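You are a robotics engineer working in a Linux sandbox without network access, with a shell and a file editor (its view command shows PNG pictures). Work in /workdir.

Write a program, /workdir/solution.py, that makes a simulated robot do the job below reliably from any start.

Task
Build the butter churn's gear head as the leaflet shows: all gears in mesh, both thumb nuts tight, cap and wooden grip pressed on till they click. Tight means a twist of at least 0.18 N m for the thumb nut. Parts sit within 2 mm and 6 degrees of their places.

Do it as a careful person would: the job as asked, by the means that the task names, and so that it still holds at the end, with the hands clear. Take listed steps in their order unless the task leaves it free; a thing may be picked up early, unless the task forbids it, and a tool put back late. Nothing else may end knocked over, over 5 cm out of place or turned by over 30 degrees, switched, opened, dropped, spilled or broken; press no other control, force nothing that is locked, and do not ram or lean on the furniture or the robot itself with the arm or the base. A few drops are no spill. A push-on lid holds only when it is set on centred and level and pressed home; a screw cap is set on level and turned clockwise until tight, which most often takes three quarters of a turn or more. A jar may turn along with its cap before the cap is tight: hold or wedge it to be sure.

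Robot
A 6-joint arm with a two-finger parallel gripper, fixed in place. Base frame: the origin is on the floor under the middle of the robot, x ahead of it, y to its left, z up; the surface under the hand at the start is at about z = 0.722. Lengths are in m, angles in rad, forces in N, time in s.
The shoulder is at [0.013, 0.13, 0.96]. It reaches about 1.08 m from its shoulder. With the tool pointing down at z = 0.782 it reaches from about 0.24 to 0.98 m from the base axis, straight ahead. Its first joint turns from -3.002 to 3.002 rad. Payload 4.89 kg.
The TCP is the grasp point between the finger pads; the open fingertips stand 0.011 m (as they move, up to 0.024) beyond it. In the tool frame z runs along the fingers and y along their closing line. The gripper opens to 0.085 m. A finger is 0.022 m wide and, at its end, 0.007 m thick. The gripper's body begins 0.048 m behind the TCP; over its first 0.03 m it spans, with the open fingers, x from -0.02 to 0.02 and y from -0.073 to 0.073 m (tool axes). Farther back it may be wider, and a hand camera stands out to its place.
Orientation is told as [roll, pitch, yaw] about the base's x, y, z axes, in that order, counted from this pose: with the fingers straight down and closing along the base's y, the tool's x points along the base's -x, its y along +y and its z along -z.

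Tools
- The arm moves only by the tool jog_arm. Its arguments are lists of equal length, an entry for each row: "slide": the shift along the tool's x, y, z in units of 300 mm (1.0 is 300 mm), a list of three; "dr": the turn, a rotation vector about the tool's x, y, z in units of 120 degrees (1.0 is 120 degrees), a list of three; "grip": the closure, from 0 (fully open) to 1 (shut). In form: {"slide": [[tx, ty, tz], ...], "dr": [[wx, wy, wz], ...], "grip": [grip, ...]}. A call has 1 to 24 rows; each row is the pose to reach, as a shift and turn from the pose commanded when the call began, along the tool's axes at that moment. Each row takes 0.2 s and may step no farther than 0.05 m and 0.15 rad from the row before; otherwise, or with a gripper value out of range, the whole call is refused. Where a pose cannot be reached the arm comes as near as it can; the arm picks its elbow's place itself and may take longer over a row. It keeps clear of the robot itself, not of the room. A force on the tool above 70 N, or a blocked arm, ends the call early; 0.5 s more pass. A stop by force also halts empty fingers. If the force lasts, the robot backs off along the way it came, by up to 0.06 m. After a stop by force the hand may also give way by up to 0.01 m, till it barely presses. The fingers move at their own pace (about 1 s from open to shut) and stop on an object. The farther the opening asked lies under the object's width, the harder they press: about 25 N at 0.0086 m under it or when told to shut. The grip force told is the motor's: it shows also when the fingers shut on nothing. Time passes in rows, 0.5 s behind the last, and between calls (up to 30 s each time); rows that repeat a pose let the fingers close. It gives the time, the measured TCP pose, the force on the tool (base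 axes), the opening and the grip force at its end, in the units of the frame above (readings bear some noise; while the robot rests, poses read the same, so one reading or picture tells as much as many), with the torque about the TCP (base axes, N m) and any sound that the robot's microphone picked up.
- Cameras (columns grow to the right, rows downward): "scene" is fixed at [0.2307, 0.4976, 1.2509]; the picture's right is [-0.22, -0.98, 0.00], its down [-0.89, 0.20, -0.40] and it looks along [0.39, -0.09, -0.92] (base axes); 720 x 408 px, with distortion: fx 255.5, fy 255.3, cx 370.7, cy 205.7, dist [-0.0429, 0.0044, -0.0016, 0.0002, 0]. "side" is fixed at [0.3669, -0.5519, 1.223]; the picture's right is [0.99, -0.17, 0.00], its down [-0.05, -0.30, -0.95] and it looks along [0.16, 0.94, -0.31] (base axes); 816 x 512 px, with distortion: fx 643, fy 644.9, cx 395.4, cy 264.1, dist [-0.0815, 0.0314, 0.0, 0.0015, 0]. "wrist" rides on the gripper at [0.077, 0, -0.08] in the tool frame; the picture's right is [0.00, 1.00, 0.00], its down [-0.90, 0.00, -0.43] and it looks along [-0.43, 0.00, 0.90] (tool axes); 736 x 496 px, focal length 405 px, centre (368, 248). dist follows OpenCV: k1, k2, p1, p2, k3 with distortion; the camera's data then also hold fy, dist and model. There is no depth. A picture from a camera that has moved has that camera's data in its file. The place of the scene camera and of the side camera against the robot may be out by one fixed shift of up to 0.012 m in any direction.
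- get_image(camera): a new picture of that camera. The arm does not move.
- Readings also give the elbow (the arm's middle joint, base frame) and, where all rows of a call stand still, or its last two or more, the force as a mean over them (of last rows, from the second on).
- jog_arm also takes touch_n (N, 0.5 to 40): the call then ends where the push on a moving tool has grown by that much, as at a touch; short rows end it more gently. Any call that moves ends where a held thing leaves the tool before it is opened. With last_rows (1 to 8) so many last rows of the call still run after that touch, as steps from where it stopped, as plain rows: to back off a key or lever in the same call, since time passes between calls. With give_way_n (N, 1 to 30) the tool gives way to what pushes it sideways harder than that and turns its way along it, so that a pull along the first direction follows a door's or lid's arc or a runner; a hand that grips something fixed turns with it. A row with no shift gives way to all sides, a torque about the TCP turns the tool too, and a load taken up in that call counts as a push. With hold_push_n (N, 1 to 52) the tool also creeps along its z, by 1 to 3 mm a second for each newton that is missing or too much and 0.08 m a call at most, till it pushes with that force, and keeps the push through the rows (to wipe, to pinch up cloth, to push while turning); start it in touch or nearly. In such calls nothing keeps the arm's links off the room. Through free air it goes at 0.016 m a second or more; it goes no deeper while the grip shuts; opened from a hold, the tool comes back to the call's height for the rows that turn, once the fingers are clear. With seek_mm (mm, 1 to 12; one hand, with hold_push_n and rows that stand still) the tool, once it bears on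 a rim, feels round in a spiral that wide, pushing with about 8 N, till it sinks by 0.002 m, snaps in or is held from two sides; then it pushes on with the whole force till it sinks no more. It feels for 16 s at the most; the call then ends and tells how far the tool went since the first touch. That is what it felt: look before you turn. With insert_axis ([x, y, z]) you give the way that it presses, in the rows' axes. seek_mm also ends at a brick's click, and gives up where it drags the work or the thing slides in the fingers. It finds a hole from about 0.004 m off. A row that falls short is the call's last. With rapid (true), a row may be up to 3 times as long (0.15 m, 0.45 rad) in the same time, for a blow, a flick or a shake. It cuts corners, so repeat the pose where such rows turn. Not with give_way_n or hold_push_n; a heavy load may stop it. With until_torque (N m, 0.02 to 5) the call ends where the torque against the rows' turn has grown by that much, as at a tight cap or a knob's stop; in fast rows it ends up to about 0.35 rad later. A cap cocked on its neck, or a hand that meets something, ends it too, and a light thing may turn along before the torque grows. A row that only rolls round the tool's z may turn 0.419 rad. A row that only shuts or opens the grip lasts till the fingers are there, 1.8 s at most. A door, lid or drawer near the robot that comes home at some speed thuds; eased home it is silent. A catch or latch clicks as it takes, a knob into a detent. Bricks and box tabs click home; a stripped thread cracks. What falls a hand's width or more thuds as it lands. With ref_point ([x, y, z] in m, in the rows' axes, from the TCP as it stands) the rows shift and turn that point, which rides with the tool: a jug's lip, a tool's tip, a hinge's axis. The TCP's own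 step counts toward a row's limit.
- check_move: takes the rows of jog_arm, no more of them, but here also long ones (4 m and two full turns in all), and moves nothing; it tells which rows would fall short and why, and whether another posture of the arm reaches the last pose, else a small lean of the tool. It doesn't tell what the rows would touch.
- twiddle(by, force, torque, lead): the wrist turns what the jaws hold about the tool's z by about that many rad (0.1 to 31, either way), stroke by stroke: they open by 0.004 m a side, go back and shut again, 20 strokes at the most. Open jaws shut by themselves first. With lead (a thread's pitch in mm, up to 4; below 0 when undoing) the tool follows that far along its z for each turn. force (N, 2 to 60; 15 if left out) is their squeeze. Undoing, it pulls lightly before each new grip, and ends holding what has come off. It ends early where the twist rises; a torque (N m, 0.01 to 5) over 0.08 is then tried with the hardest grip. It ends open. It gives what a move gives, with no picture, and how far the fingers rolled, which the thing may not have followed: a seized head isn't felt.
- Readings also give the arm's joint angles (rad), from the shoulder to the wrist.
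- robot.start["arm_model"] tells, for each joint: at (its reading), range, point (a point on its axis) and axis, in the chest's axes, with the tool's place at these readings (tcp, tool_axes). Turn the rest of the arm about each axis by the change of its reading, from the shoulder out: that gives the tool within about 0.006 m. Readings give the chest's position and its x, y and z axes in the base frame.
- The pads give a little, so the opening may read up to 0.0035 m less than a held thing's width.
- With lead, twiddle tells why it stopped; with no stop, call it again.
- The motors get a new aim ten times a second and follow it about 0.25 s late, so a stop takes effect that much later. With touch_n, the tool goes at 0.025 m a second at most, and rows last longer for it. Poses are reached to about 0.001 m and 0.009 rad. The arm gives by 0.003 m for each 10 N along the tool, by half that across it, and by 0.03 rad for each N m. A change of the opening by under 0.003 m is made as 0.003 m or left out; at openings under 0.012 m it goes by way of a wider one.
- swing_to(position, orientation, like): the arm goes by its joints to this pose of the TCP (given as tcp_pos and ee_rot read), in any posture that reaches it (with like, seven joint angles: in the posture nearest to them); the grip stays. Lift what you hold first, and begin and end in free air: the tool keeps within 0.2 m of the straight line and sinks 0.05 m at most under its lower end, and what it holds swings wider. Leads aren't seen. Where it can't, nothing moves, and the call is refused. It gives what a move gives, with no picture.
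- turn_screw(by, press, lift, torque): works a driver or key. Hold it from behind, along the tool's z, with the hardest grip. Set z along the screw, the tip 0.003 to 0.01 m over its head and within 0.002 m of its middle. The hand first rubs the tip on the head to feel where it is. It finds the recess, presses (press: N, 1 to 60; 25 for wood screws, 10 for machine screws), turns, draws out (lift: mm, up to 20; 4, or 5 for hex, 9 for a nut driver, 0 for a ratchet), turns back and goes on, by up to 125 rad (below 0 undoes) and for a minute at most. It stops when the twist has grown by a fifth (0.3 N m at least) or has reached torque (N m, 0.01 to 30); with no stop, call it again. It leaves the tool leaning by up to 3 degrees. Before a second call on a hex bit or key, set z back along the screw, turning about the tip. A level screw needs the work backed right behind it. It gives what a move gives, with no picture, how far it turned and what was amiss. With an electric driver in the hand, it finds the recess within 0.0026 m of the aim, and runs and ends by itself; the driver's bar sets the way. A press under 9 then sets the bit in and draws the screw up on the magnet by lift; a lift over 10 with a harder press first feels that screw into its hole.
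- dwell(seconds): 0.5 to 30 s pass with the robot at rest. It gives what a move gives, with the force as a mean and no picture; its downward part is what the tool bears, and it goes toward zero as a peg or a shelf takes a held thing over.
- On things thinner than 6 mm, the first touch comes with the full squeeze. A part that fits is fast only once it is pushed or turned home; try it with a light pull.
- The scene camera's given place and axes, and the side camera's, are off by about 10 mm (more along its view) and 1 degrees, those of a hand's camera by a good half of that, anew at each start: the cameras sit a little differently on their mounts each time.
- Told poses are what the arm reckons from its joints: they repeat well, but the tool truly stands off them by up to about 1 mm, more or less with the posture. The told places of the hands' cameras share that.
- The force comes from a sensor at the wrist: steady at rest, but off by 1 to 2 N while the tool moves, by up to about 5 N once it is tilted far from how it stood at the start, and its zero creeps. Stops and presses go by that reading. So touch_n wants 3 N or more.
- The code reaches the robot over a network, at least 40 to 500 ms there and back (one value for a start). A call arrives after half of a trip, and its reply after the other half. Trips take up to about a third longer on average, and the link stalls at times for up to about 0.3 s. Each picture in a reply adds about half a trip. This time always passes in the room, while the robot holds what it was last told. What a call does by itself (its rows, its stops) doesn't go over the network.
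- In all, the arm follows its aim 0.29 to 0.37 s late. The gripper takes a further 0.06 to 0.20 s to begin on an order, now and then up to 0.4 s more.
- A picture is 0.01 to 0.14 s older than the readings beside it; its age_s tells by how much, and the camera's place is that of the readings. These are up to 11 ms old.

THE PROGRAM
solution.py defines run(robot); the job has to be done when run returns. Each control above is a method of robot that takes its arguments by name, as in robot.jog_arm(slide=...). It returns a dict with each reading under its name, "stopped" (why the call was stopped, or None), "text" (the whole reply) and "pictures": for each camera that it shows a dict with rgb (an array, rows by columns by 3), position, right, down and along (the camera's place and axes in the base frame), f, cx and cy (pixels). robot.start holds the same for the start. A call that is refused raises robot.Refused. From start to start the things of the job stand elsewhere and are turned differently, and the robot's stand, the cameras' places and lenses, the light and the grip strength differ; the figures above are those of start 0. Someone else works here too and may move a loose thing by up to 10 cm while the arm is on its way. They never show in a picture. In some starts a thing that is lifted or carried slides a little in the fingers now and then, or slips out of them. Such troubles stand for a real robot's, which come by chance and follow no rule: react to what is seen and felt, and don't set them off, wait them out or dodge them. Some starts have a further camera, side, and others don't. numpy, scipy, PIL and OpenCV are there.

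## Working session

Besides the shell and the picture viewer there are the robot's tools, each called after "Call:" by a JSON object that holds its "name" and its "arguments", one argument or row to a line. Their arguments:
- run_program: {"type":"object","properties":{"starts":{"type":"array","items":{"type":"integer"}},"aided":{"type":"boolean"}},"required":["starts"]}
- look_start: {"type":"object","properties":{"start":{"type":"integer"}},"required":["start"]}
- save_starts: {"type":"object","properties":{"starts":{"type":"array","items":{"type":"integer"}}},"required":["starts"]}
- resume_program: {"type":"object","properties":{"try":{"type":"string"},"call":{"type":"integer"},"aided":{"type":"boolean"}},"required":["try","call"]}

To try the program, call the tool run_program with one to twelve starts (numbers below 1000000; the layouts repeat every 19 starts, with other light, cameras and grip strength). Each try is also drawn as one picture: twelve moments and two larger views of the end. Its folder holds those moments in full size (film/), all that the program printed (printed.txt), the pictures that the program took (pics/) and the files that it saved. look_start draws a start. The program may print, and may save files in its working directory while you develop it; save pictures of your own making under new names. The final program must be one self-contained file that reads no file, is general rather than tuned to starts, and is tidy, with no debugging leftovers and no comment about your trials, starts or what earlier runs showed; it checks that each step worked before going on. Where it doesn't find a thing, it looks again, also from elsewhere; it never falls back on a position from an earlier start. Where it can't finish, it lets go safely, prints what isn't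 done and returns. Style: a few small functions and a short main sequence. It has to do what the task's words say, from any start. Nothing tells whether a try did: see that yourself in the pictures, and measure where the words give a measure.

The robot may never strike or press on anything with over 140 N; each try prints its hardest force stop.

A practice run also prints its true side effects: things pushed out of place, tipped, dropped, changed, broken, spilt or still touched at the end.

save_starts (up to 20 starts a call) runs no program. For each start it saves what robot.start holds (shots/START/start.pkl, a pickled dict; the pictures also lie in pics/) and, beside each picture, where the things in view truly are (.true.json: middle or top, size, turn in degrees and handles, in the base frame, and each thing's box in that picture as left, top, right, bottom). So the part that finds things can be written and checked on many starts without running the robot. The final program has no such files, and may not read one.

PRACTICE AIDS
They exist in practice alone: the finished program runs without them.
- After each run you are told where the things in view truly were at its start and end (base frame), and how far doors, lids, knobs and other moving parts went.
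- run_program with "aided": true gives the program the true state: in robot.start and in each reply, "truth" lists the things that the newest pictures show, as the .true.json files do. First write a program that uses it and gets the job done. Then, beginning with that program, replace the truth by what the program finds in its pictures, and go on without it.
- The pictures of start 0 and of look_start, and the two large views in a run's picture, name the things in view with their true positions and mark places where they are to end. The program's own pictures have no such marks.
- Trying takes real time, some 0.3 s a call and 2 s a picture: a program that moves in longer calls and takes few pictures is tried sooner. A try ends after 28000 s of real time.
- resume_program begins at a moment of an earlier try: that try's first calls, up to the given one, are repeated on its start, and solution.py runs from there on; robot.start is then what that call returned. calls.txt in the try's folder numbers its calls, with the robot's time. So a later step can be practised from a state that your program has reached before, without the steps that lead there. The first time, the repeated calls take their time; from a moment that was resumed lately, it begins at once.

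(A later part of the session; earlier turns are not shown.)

View /workdir/pics/t.png

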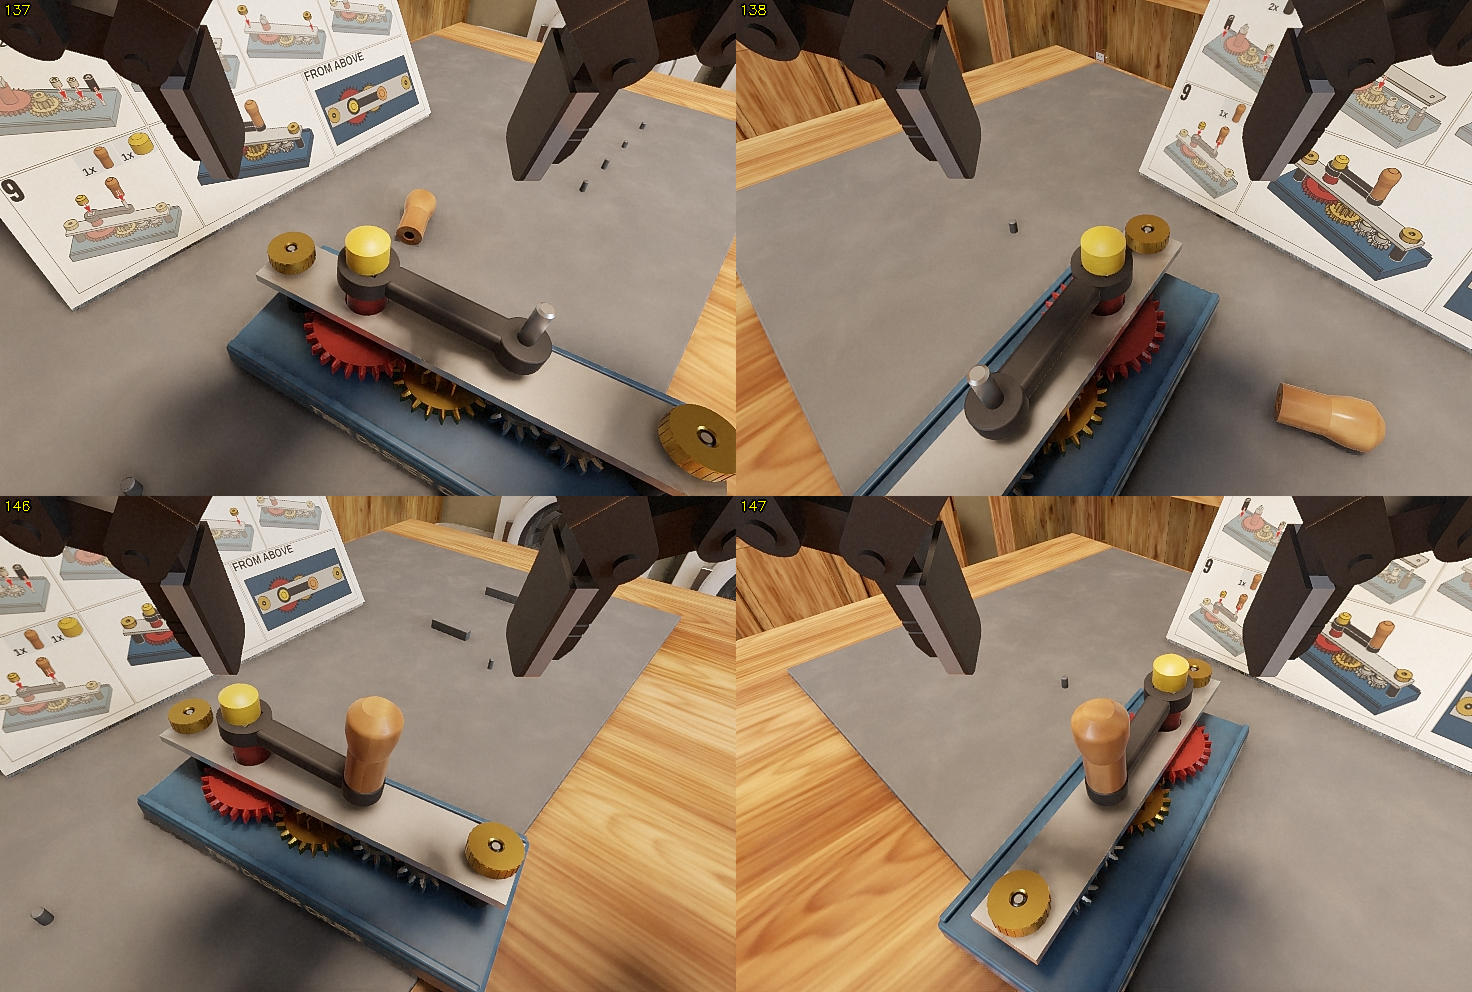

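```bash
cd /workdir && wc -l src/*.py && cat src/a_geometry.py src/b_shapes.py
```

```text
   97 src/a_geometry.py
  243 src/b_shapes.py
  187 src/c_vision.py
   88 src/d_arm.py
  227 src/e_bench.py
  159 src/f_parts.py
   64 src/g_grasp.py
  257 src/h_work.py
 1322 total
"""Assembles the butter churn's gear head with the hand camera and the wrist's force sensor.

Lengths are in mm and angles in rad. A pose is a 4 x 4 matrix. A part's origin is the middle of
its underside, with z along its bore; the case's x runs along its pins, towards the pinions.
"""
from collections import Counter
from dataclasses import dataclass
from functools import cache, cached_property
from itertools import product

import cv2
import numpy as np
from scipy.linalg import block_diag
from scipy.optimize import least_squares
from scipy.spatial.distance import cdist
from scipy.spatial.transform import Rotation

X, Y, Z = np.eye(3)
TABLE = 722.0
WIDE_OPEN, FULL_STRETCH = 85.3, 811
LEVEL = np.array([1, 1, 1e-3, 1e-5, 1e-5, 0.004])   # doubt in the pose of a thing that stands level
DOWN = np.diag([-1.0, 1.0, -1.0])


class Trouble(Exception):
    """A step went wrong in a way that a fresh look and another try may mend."""


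# ---------------------------------------------------------------- poses

def unit(v):
    return v / (np.linalg.norm(v, axis=-1, keepdims=True) + 1e-12)


def turn(rotvec):
    return Rotation.from_rotvec(rotvec).as_matrix()


def frame(place=(0, 0, 0), axes=np.eye(3)):
    pose = np.eye(4)
    pose[:3, :3], pose[:3, 3] = axes, place
    return pose


def spin(angle, axis=Z):
    return frame(axes=turn(axis * angle))


def inv(pose):
    return frame(-pose[:3, :3].T @ pose[:3, 3], pose[:3, :3].T)


def apply(pose, points):
    return points @ pose[:3, :3].T + pose[:3, 3]


def nudge(pose, step):
    """The pose after a shift and a turn (six numbers) along its own axes."""
    return pose @ frame(step[:3], turn(step[3:]))


def between(first, second):
    """The step that nudges the first pose into the second."""
    step = inv(first) @ second
    return np.r_[step[:3, 3], Rotation.from_matrix(step[:3, :3]).as_rotvec()]


def swing(start, end):
    """The rotation vector of the shortest turn from one direction to another."""
    axis = np.cross(start, end)
    return unit(axis) * np.arctan2(np.linalg.norm(axis), start @ end)


def angle_between(a, b):
    return np.arccos(np.clip(unit(a) @ unit(b), -1, 1))


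def heading_of(point):
    return np.arctan2(point[1], point[0])


def wrap(angle, period=2 * np.pi):
    return (angle + period / 2) % period - period / 2


def span(reach, step):
    return np.arange(-round(reach / step), round(reach / step) + 1) * step


def circle(count):
    return np.arange(count) * 2 * np.pi / count


def grid(*axes):
    return np.stack(np.meshgrid(*axes, indexing="ij"), -1).reshape(-1, len(axes))


# ---------------------------------------------------------------- shapes

class Shape:
    """A body of cones and boxes that stand along z, with the edges that a camera can see."""

    def __init__(self, pitch=2.0):
        self.pitch, self.cones, self.boxes, self.flanks = pitch, [], [], []
        self.points = self.tangents = self.skin = np.zeros((0, 3))

    def spread(self, length, least=2):
        count = max(least, round(length / self.pitch))
        return (np.arange(count) + 0.5) / count

    def edge(self, points, tangents):
        self.points = np.vstack([self.points, points])
        self.tangents = np.vstack([self.tangents, np.broadcast_to(tangents, points.shape)])
        return self

    def line(self, a, b):
        way = np.subtract(b, a)
        return self.edge(a + np.outer(self.spread(np.linalg.norm(way)), way), unit(way))

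    def ring(self, z, r, x=0.0):
        a = 2 * np.pi * self.spread(2 * np.pi * r, 14)
        return self.edge(np.c_[x + r * np.cos(a), r * np.sin(a), z + 0 * a],
                         np.c_[-np.sin(a), np.cos(a), 0 * a])

    def square(self, z, half):
        corners = [(half, half, z), (-half, half, z), (-half, -half, z), (half, -half, z)]
        for k in range(4):
            self.line(corners[k - 1], corners[k])
        return self

    def gear(self, teeth):
        """Adds a wheel with pointed teeth."""
        root, tip = 1.25 * teeth - 3.1, 1.25 * teeth + 2.4
        for angle, side, z in grid(circle(teeth), (-1, 1), (1.5, 6.5)):
            self.line(*apply(spin(angle), np.array([(root + 0.4, 2.2 * side, z), (tip, 0.9 * side, z)])))
        return self.block((0, root), (8, root)).block((2, tip + 0.2), (6, tip + 0.2)).ring(8, root).ring(0, root).ring(0, 3.9)

    def lathe(self, *profile, x=0.0, rings=True, flanks=True):
        """Adds a turned body, given as pairs of height and radius."""
        for (z0, r0), (z1, r1) in zip(profile, profile[1:]):
            self.cones.append((x, z0, r0, z1, r1))
            if flanks:
                self.flanks.append(self.cones[-1])
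            k, a = grid(np.linspace(0, 1, int((z1 - z0) / 5) + 2), circle(int(1.5 * r0) + 4)).T
            r = r0 + (r1 - r0) * k
            self.skin = np.vstack([self.skin, np.c_[x + r * np.cos(a), r * np.sin(a), z0 + (z1 - z0) * k]])
        for z, r in profile if rings else ():
            self.ring(z, r, x)
        return self

    def block(self, *profile, x=0.0):
        """Adds a turned body that has no clear outline."""
        return self.lathe(*profile, x=x, rings=False, flanks=False)

    def box(self, low, high, edges=True):
        low, high = np.minimum(low, high), np.maximum(low, high)
        self.boxes.append(((low + high) / 2, (high - low) / 2))
        cells = grid(*(np.linspace(a, b, int((b - a) / 8) + 2) for a, b in zip(low, high)))
        self.skin = np.vstack([self.skin, cells[((cells == low) | (cells == high)).any(1)]])
        for corner in grid(*zip(low, high)) if edges else ():
            for k in np.flatnonzero(corner == low):
                self.line(corner, np.where(np.arange(3) == k, high, corner))
        return self

    @cached_property
    def corners(self):
        return np.vstack([middle + half * grid(*[(-1, 1)] * 3) for middle, half in self.boxes])

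    def outline(self, eye):
        """Points and tangents of the edges and of the round flanks as seen from the eye."""
        points, tangents = [self.points], [self.tangents]
        for x, z0, r0, z1, r1 in self.flanks:
            slope, k = (r1 - r0) / (z1 - z0), self.spread(z1 - z0, 1)
            cosine = (r0 + slope * (eye[2] - z0)) / max(np.hypot(eye[0] - x, eye[1]), 1e-6)
            for side in (-1, 1) if abs(cosine) < 1 else ():
                a, r = np.arctan2(eye[1], eye[0] - x) + side * np.arccos(cosine), r0 + (r1 - r0) * k
                points.append(np.c_[x + r * np.cos(a), r * np.sin(a), z0 + (z1 - z0) * k])
                tangents.append(np.tile(unit(np.r_[slope * np.cos(a), slope * np.sin(a), 1]), (len(k), 1)))
        return np.vstack(points), np.vstack(tangents)

    def distance(self, points):
        """Roughly how far each point is from the body; below zero inside it."""
        x, y, z = np.moveaxis(points.astype(np.float32), -1, 0)
        gap = np.full(x.shape, 1e3, np.float32)
        for cx, z0, r0, z1, r1 in self.cones:
            radial = np.hypot(x - cx, y) - r0 - (r1 - r0) * np.clip((z - z0) / (z1 - z0), 0, 1)
            gap = np.minimum(gap, np.maximum(radial, np.maximum(z0 - z, z - z1)))
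        for (cx, cy, cz), (hx, hy, hz) in self.boxes:
            gap = np.minimum(gap, np.maximum(np.maximum(abs(x - cx) - hx, abs(y - cy) - hy), abs(z - cz) - hz))
        return gap

    def hides(self, points, eye, margin=-0.02):
        """Which of the points the body hides from the eye."""
        steps = np.r_[0.6, 1.5, 3:min(np.ptp(self.skin, axis=0).max() + 60 * (margin > 0), 130):2.5]
        rays = points[:, None] + unit(eye - points)[:, None] * steps[:, None]
        return (self.distance(rays) < margin).any(1)


class Group(Shape):
    """Several things taken as one body."""

    def __init__(self, things):
        self.members = [(thing.kind.shape, thing.pose, inv(thing.pose)) for thing in things]
        self.boxes = things[0].kind.shape.boxes
        self.points = np.vstack([apply(pose, shape.points) for shape, pose, _ in self.members])
        self.skin = np.vstack([apply(pose, shape.skin) for shape, pose, _ in self.members])

    def outline(self, eye):
        outlines = [(pose, *shape.outline(apply(back, eye))) for shape, pose, back in self.members]
        return (np.vstack([apply(pose, points) for pose, points, _ in outlines]),
                np.vstack([tangents @ pose[:3, :3].T for pose, _, tangents in outlines]))

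    def distance(self, points):
        return np.min([shape.distance(apply(back, points)) for shape, _, back in self.members], axis=0)


def finger_length(opening):
    """How far the fingertips stand beyond the TCP."""
    return np.sqrt(57.15 ** 2 - (opening / 2 - 5) ** 2) - 32.1


@cache
def hand_shape(opening, play=0):
    """The gripper with its camera, in the tool's frame; each finger may move outwards by the play."""
    hand, tip, inner, y = Shape(), finger_length(opening), opening / 2, opening / 2 + play
    for s in (-1, 1):
        hand.box((-11, s * inner, tip - 38), (11, s * (y + 7), tip), False)
        hand.box((-8, s * inner, tip - 45), (8, s * (y + 14), tip - 6), False)
        hand.box((-14, s * inner, -48), (14, s * (y + 18), tip - 34), False)
        hand.box((-14, s * inner, -48), (14, s * min(y + 36, 73), tip - 44), False)
    hand.box((-20, -73, -80), (20, 73, -48), False)
    hand.box((-58, -25, -108), (104, 25, -68), False)
    return hand.block((-240, 42), (-78, 42))


def pad_shape(opening):
    """The light side faces of the finger pads, which the camera always sees."""
    pads, tip = Shape(), finger_length(opening)
    for s in (-1, 1):
        inner, outer = s * (opening / 2 + 1.75), s * (opening / 2 + 6.85)
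        corners = [(11, inner, tip - 36.9), (11, inner, tip - 2.3), (11, outer, tip - 2.3), (11, outer, tip - 36.9)]
        for k in range(4):
            pads.line(corners[k - 1], corners[k])
    return pads.box((0, 0, 0), (1, 1, 1), False)


PLATE = 21.0
STUD_A, AXLE, PIN_3, PIN_4, PIN_5, STUD_B = -104.9, -52.9, -2.5, 40.3, 70.6, 104.9
PIN_TOPS = {STUD_A: 71.5, AXLE: 99.2, PIN_3: 51.5, PIN_4: 51.5, PIN_5: 51.5, STUD_B: 71.5}
CRANK_ARM = 82.0


def case_shape():
    case = Shape().box((-125, -52, 0), (125, 52, PLATE), False)
    for x, top in PIN_TOPS.items():
        case.lathe((PLATE, 3), (top - 1, 3), x=x).block((top - 1, 3), (top, 2), x=x)
    return case


def board_shape():
    """The work board with its pegs and the two blocks that the bridge lies on."""
    board = Shape(6).box((-470, -260, 0), (470, 260, 9))
    for x in (223, 353):
        board.box((x - 6, -83, 9), (x + 6, -37, 21), False)
    for x, y in (-232, -72), (187, -132), (242, -132), (302, -132), (362, -132):
        board.box((x - 3, y - 3, 9), (x + 3, y + 3, 19), False)
    board.skin = np.vstack([board.points, board.skin[board.skin[:, 2] > 9]])
    return board


def tube(radius, height):
    return Shape().lathe((0, radius), (height, radius)).ring(height, 3.5).ring(0, 3.5)


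@dataclass(eq=False)
class Kind:
    name: str
    shape: Shape
    width: float = 0      # across the place where it is gripped
    band: tuple = ()      # the heights between which the pads may bear
    colour: tuple = ()    # as View.colours tells it
    ways: int = 0         # in how many turns it can be gripped; 0 for any
    teeth: int = 0

    @cached_property
    def size(self):
        return np.ptp(self.shape.skin, axis=0)

    @cached_property
    def middle(self):
        return self.shape.skin.min(0) + self.size / 2


BOARD = Kind("work board", board_shape())
LEAFLET = Kind("leaflet", Shape().box((-213, 0, 0), (213, 8, 302), False))
LEAFLET_ON_BOARD = frame((0, 64, 9)) @ spin(-0.47, X)
CASE = Kind("gear case", case_shape())
BUSH = Kind("wide bush", tube(11, 11), 22, (0, 11), (-0.2, -0.65, 0.6))
COLLAR = Kind("collar", tube(8, 14), 16, (0, 14), (0.45, -0.03, 0.03))
PILLAR = Kind("pillar", tube(9, 32), 18, (0, 32), (-1.25, 0.02, 0))
PINION = Kind("pinion", Shape().gear(12).lathe((8, 9), (17, 9)).ring(17, 3.9), 18, (8, 17), (-0.2, 0.03, 0.05), teeth=12)
DOUBLE = Kind("double gear", Shape().gear(22).block((8, 17.4), (22, 17.4)).lathe((22, 10), (31, 10)).ring(31, 3.9),
              20, (22, 31), (-0.9, 0.4, 1.15), teeth=22)
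DRIVE = Kind("drive gear", Shape().gear(28).lathe((8, 11.3), (44, 11.3)).box((-7.3, -7.3, 44), (7.3, 7.3, 57))
             .square(57, 3.7), 14.6, (44, 57), (-0.75, 1.3, 0.2), 4, 28)
BRIDGE = Kind("bridge", Shape(3).box((-119, -19, 0), (119, 19, 6)).ring(6, 3.5, STUD_A).ring(6, 3.5, STUD_B)
              .ring(6, 12.1, AXLE), 38, (0, 6), (0.25, 0.03, 0.05), 2)
NUT = Kind("thumb nut", Shape().lathe((0, 6.7), (5, 6.7)).lathe((5, 13.5), (14, 13.5)).ring(14, 3.9).ring(0, 3.5),
           27, (5, 14), (-0.7, 0.32, 1.03))
CRANK = Kind("crank", Shape().lathe((0, 16), (12, 16)).square(12, 7.8).box((12, -8.5, 0), (74, 8.5, 10.5))
             .lathe((0, 11.7), (11.7, 11.7), x=CRANK_ARM).lathe((11.7, 4), (35, 4), x=CRANK_ARM),
             17, (0, 10.5), (-0.85, 0.07, 0.04), 2)
CAP = Kind("axle cap", Shape().lathe((0, 11), (12.5, 11)).lathe((12.5, 11), (17, 5), rings=False).ring(0, 3.5),
           22, (0, 12.5), (0.15, 0.08, 0.95))
GRIP = Kind("wooden grip", Shape().lathe((0, 10.8), (25, 10.7), (35.5, 13.3), (45.5, 13.4), (52, 6.4), rings=False)
            .ring(0, 10.8).ring(0, 4.4).ring(52, 6.4), 26.8, (35.5, 45.5), (0, 0.33, 0.54))
GLINT_OF_BRASS = (0.2, 0, 0.38)
TUBES = BUSH, COLLAR, PILLAR
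KIT = [DRIVE, DOUBLE, CRANK, GRIP, BUSH, CAP, NUT, NUT, COLLAR, COLLAR, BRIDGE, PINION, PINION, PILLAR, PILLAR]


@dataclass(eq=False)
class Thing:
    kind: Kind
    pose: np.ndarray
    held: bool = False    # then the pose counts from the tool

    def pose_at(self, tool):
        return tool @ self.pose if self.held else self.pose

    @property
    def middle(self):
        return apply(self.pose, self.kind.middle)

    def moved(self, change):
        return Thing(self.kind, change @ self.pose)

    @property
    def tilt(self):
        return angle_between(self.pose[:3, 2], Z)
```

```bash
cd /workdir && cat src/c_vision.py src/d_arm.py
```

```text
# ---------------------------------------------------------------- pictures

class Camera:
    """The hand camera: its lens and its pose in the tool's frame."""

    def __init__(self, picture, tool):
        left, _, right = np.linalg.svd(np.c_[picture["right"], picture["down"], picture["along"]])
        self.pose = self.told = inv(tool) @ frame(1000 * np.array(picture["position"]), left @ right)
        self.focal, self.centre = picture["f"], np.array([picture["cx"], picture["cy"]])

    def pixels(self, points):
        return points[..., :2] / np.maximum(points[..., 2:], 1) * self.focal + self.centre


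class View:
    """A picture from the hand camera, prepared for finding edges."""

    def __init__(self, rgb, camera, tool, opening):
        self.rgb, self.camera, self.tool, self.opening = rgb, camera, tool, opening
        r, g, b = np.moveaxis(rgb.astype(np.float32), 2, 0)
        self.tones = cv2.GaussianBlur(np.dstack([(r + g + b) / 3, 0.8 * (r - g), 0.4 * (r + g) - 0.8 * b]), (0, 0), 0.7)
        gx, gy = (cv2.Sobel(self.tones, -1, k, 1 - k, scale=1 / 8) for k in (1, 0))
        xx, yy, xy = (gx * gx).sum(2), (gy * gy).sum(2), (gx * gy).sum(2)
        weight = 1 / (xx + yy + (0.03 * (self.tones[..., 0] + 30)) ** 2)
        self.grain = cv2.GaussianBlur(np.dstack([(xx - yy) * weight, 2 * xy * weight]), (0, 0), 0.6)
        self.energy = (xx + yy) * weight
        self.covered = np.pad(np.zeros(np.subtract(r.shape, 6), np.uint8), 3, constant_values=1)
        for corners in hand_shape(round(opening)).corners.reshape(-1, 8, 3)[:9]:
            self.covered |= self.mask(apply(tool, corners))
        self.ignored, self.grey = self.covered, np.full(3, 128.0)

    @property
    def pose(self):
        return self.tool @ self.camera.pose

    def mask(self, corners):
        """The pixels that a convex body takes up."""
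        seen, mask = apply(inv(self.pose), corners), np.zeros(self.rgb.shape[:2], np.uint8)
        if (seen[:, 2] > 20).any():
            hull = cv2.convexHull(self.camera.pixels(seen[seen[:, 2] > 20]).round().astype(np.int32))
            cv2.polylines(cv2.fillConvexPoly(mask, hull, 1), [hull], True, 1, 3)
        return mask

    def ignore(self, thing):
        """Keeps the thing's pixels out of searches for other things."""
        self.ignored = self.ignored | self.mask(apply(thing.pose_at(self.tool), thing.kind.shape.skin))
        return self

    def project(self, points):
        return self.camera.pixels(apply(inv(self.pose), points))

    def shows(self, pixels):
        return self.sample(self.covered, pixels.reshape(1, -1, 2))[0] == 0

    @cached_property
    def colours(self):
        """Logarithms of lightness, of red over green and of green over blue, all zero for the view's grey."""
        logs = np.log((self.rgb + 4.0) / (self.grey + 4))
        return (logs @ np.array([[1 / 3, 1, 0], [1 / 3, -1, 1], [1 / 3, 0, -1]])).astype(np.float32)

    def warmth(self):
        """High on wood, near zero on grey and low on the blue case."""
        return self.colours[..., 1:].sum(2)

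    def busyness(self):
        """High where edges of all directions meet, as on teeth and holes."""
        blurred = cv2.GaussianBlur(np.dstack([self.energy, self.grain]), (0, 0), 6)
        return blurred[..., 0] - np.hypot(blurred[..., 1], blurred[..., 2])

    def sample(self, image, pixels):
        return cv2.remap(image, pixels.astype(np.float32), None, cv2.INTER_LINEAR, borderMode=cv2.BORDER_REPLICATE)

    def edges(self, thing, others=()):
        """The thing's edge points that this view shows, with their pixels and normals."""
        pose, shape = thing.pose_at(self.tool), thing.kind.shape
        to_camera = inv(self.pose) @ pose
        eye = inv(to_camera)[:3, 3]
        points, tangents = shape.outline(eye)
        seen = apply(to_camera, points)
        pixels = self.camera.pixels(seen)
        way = self.camera.pixels(seen + 0.05 * tangents @ to_camera[:3, :3].T) - pixels
        keep = np.linalg.norm(way, axis=1) * seen[:, 2] > 0.0125 * self.camera.focal
        keep = np.flatnonzero(keep & (self.shows(pixels) | (thing.kind.name == "pads")))
        keep = keep[~shape.hides(points[keep], eye)]
        for other in others:
            to_other = inv(other.pose_at(self.tool)) @ pose
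            keep = keep[~other.kind.shape.hides(apply(to_other, points[keep]), apply(to_other, eye), 0.5)]
        return points[keep], pixels[keep], unit(way[keep, ::-1] * (-1, 1))

    def nearest_edge(self, pixels, normals, reach):
        """Offset along each normal of the likeliest edge in the picture, and its strength."""
        steps = span(np.ceil(reach) + 1.5, 0.5)
        line = pixels[:, None] + normals[:, None] * steps[:, None]
        tones = sum(self.sample(self.tones, line + k * normals[:, None, ::-1] * (1, -1)) for k in (-1.2, 0, 1.2)) / 3
        slope = np.linalg.norm(tones[:, 2:] - tones[:, :-2], axis=2)
        before, here, after = slope[:, :-2], slope[:, 1:-1], slope[:, 2:]
        strength = here / (here + 0.05 * (tones[:, 2:-2, 0] + 30)) * ((here >= before) & (here > after))
        best = np.arange(len(pixels)), np.argmax(strength * np.exp(-0.5 * (steps[2:-2] / reach) ** 2), axis=1)
        fine = (before - after)[best] / ((before - 2 * here + after)[best] - 1e-6)
        return steps[2:-2][best[1]] + 0.25 * np.clip(fine, -1, 1), strength[best]

    def pulls(self, thing, reach, others):
        """For each edge point: how it moves with the thing and with the camera, its offset and strength."""
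        points, pixels, normals = self.edges(thing, others)
        if not len(points):
            return np.zeros((0, 14))
        to_camera = inv(self.pose) @ thing.pose_at(self.tool)
        seen = apply(to_camera, points)
        rate = np.c_[normals, -(normals * seen[:, :2]).sum(1) / seen[:, 2]] * self.camera.focal / seen[:, 2:]
        own = rate @ to_camera[:3, :3]
        return np.column_stack([own, np.cross(points, own), -rate, -np.cross(seen, rate),
                                *self.nearest_edge(pixels, normals, reach)])


def level_grid(centre, reach, step, height):
    axis = span(reach, step)
    return (grid(axis, axis, [height]) + (*centre[:2], 0)).reshape(len(axis), -1, 3)


def top_view(views, images, points):
    """The mean of the views' images at the given points; zero where no view shows them."""
    total = count = 0
    for view, image in zip(views, images):
        pixels = view.project(points)
        shown = view.sample(view.ignored, pixels) == 0
        total, count = total + view.sample(image, pixels).T * shown.T, count + shown.T
    return (total / np.maximum(count, 1)).T.astype(np.float32)


def rectangles(plan, points, half, yaws=span(np.pi / 2, 0.025)):
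    """Yields the rectangles within which the plan is higher than round them, with that contrast, best first."""
    step = points[0, 1, 1] - points[0, 0, 1]
    cells, best, best_yaw = span(np.hypot(*half) + 5 * step, step), np.full(plan.shape, -1.0), np.zeros(plan.shape)
    for yaw in yaws:
        gap = (abs(grid(cells, cells) @ turn(Z * yaw)[:2, :2]) - half).max(1).reshape(len(cells), -1)
        inside, outside = abs(gap + 2.5 * step) <= 2.5 * step, abs(gap - 2.5 * step) < 2.5 * step
        score = cv2.filter2D(plan, -1, inside / inside.sum() - outside / outside.sum(), borderType=cv2.BORDER_CONSTANT)
        best_yaw[score > best], best = yaw, np.maximum(best, score)
    while True:
        peak = np.unravel_index(best.argmax(), best.shape)
        yield best[peak], frame(points[peak], turn(Z * best_yaw[peak]))
        best[np.linalg.norm(points - points[peak], axis=2) < max(16, 0.3 * half[0])] = -1


def support(thing, views, shifts=np.zeros((1, 3)), others=()):
    """How well the pictures' edges back the thing's outline after each shift (in its parent's axes)."""
    total, count = np.zeros(len(shifts)), 0
    for view in views:
        points, _, normals = view.edges(thing, others)
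        to_camera, count = inv(view.camera.pose if thing.held else view.pose), count + len(points)
        for k in range(0, len(shifts) if len(points) else 0, 2000):
            seen = apply(to_camera @ thing.pose, points) + (shifts[k:k + 2000] @ to_camera[:3, :3].T)[:, None]
            grain = view.sample(view.grain, view.camera.pixels(seen.astype(np.float32)))
            total[k:k + 2000] += grain[..., 0] @ (normals ** 2 @ (1, -1)) + grain[..., 1] @ (2 * normals.prod(1))
    return total / max(count, 30, 0.1 * len(views) * len(thing.kind.shape.points))


def refine(things, views, doubts, reaches=(4, 3, 2, 1.5, 1.5), others=(), camera_doubt=None, priors=None):
    """Moves the things, and with camera_doubt the camera too, till their outlines lie on the pictures' edges."""
    camera, priors = views[0].camera, priors or [thing.pose for thing in things]
    stiffness = np.concatenate([*doubts, camera_doubt or [1e-6] * 6]) ** -2.0
    for reach in reaches:
        pulls = [np.vstack([view.pulls(thing, reach, others) for view in views]) for thing in things]
        table = np.vstack(pulls)
        rates = np.c_[block_diag(*(p[:, :6] for p in pulls)), table[:, 6:12]]
        drift = [between(prior, thing.pose) for prior, thing in zip(priors, things)]
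        drift = np.concatenate([*drift, between(camera.told, camera.pose) * bool(camera_doubt)])
        step = np.zeros(len(drift))
        for _ in range(4):
            weight = (table[:, 13] / (1 + ((table[:, 12] - rates @ step) / (0.3 * reach)) ** 2)) ** 2
            step = np.linalg.solve(rates.T @ (rates * weight[:, None]) + np.diag(stiffness),
                                   rates.T @ (weight * table[:, 12]) - stiffness * drift)
        for thing, part in zip(things, step.reshape(-1, 6)):
            thing.pose = nudge(thing.pose, part)
        if camera_doubt:
            camera.pose = nudge(camera.pose, step[-6:])


def slide(thing, views, shifts, turns=(np.eye(4),), others=()):
    """Moves the thing to the best backed of the given shifts and turns, and returns that support."""
    trials = [Thing(thing.kind, thing.pose @ change, thing.held) for change in turns]
    scores = np.array([support(trial, views, shifts, others) for trial in trials])
    best_turn, best_shift = np.unravel_index(scores.argmax(), scores.shape)
    thing.pose = frame(shifts[best_shift]) @ trials[best_turn].pose
    return scores.max()


# ---------------------------------------------------------------- the arm

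def tool_axes(yaw, pitch=0.0):
    """Fingers down and turned by yaw; a pitch below zero swings them away from the camera."""
    return turn(Z * yaw) @ turn(Y * pitch) @ DOWN


def lean_and_yaw(pose):
    lean = swing(-Z, pose[:3, 2])
    level = turn(-lean) @ pose[:3, :3] @ DOWN
    return lean, np.arctan2(level[1, 0], level[0, 0])


def posture(pose):
    """The arm's stretch, its last joint's angle and the middles of its wrist joints for a tool pose."""
    shoulder = np.array([60, 0, 960])
    wrist = pose[:3, 3] - 241.8 * pose[:3, 2] - shoulder
    heading = np.arctan2(wrist[1], wrist[0]) - np.arcsin(133.9 / max(np.hypot(*wrist[:2]), 134))
    across = np.array([-np.sin(heading), np.cos(heading), 0])
    back = unit(np.cross(across, pose[:3, 2]))
    forearm = wrist + 99.7 * back - 133.9 * across
    joints = shoulder + np.array([wrist, wrist + 99.7 * back, forearm])
    return np.linalg.norm(forearm), np.arctan2(-back @ pose[:3, 1], back @ pose[:3, 0]), joints


def reachable(pose):
    stretch, roll, _ = posture(pose)
    return 250 < stretch <= FULL_STRETCH and abs(roll) < 2.95


class Arm:
    """Moves the tool to poses in the base frame and takes pictures."""

    def __init__(self, robot):
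        self.robot, self.closure, self.clicks = robot, 0.0, 0
        self.read(robot.start)
        self.aim = self.pose
        self.camera = Camera(robot.start["pictures"]["wrist"], self.pose)

    def read(self, reply):
        self.reply, self.opening = reply, 1000 * reply["gripper_width"]
        self.pose = frame(1000 * np.array(reply["tcp_pos"]), Rotation.from_euler("xyz", reply["ee_rot"]).as_matrix() @ DOWN)
        self.clicks += any(word in str(reply.get("heard")) for word in ("snap", "click"))

    def follow(self, path, **options):
        """Runs through the poses; returns False if the move ended early."""
        for first in range(0, len(path), 24):
            steps = np.array([between(self.aim, pose) for pose in path[first:first + 24]])
            self.read(self.robot.jog_arm(slide=(steps[:, :3] / 300).tolist(), dr=(steps[:, 3:] / np.radians(120)).tolist(),
                                         grip=[self.closure] * len(steps), **options))
            self.aim = path[first:first + 24][-1]
            if self.reply["stopped"] or "hold_push_n" in options or np.linalg.norm(between(self.aim, self.pose)[:3]) > 4:
                self.aim = self.pose
                return False
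        return True

    def path(self, start, goal, step=40.0):
        """Poses along a straight line, turning the way round that the last joint allows."""
        (lean, yaw), (end_lean, end_yaw) = lean_and_yaw(start), lean_and_yaw(goal)
        roll = posture(start)[1] - posture(goal)[1]
        change, way = roll + wrap(end_yaw - yaw - roll), goal[:3, 3] - start[:3, 3]
        count = int(max(np.linalg.norm(way) / step, (abs(change) + np.linalg.norm(end_lean - lean)) / 0.14)) + 1
        return [frame(start[:3, 3] + k * way, turn(lean + k * (end_lean - lean)) @ tool_axes(yaw + k * change))
                for k in np.arange(1, count + 1) / count]

    def move(self, *goals, step=40.0, **options):
        legs = [self.path(a, b, step) for a, b in zip((self.aim, *goals), goals)]
        return self.follow(sum(legs, []) + [goals[-1]], **options)

    def go(self, *goals, **options):
        """A move that should meet nothing."""
        if not self.move(*goals, **options):
            raise Trouble(f"the arm stopped on its way ({self.reply['stopped'] or 'out of reach'})")

    def set_opening(self, opening):
        self.closure = float(np.clip(1 - opening / WIDE_OPEN, 0, 1))
        self.follow([self.aim] * 2)

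    def look(self):
        reply = self.robot.get_image(camera="wrist")
        return View(reply["pictures"]["wrist"]["rgb"], self.camera, self.pose, self.opening)

    def viewpoint(self, target, yaw, pitch, distance):
        """The tool pose that has the target straight before the camera."""
        axes = tool_axes(yaw, pitch)
        return frame(target - axes @ apply(self.camera.pose, Z * distance), axes)
```

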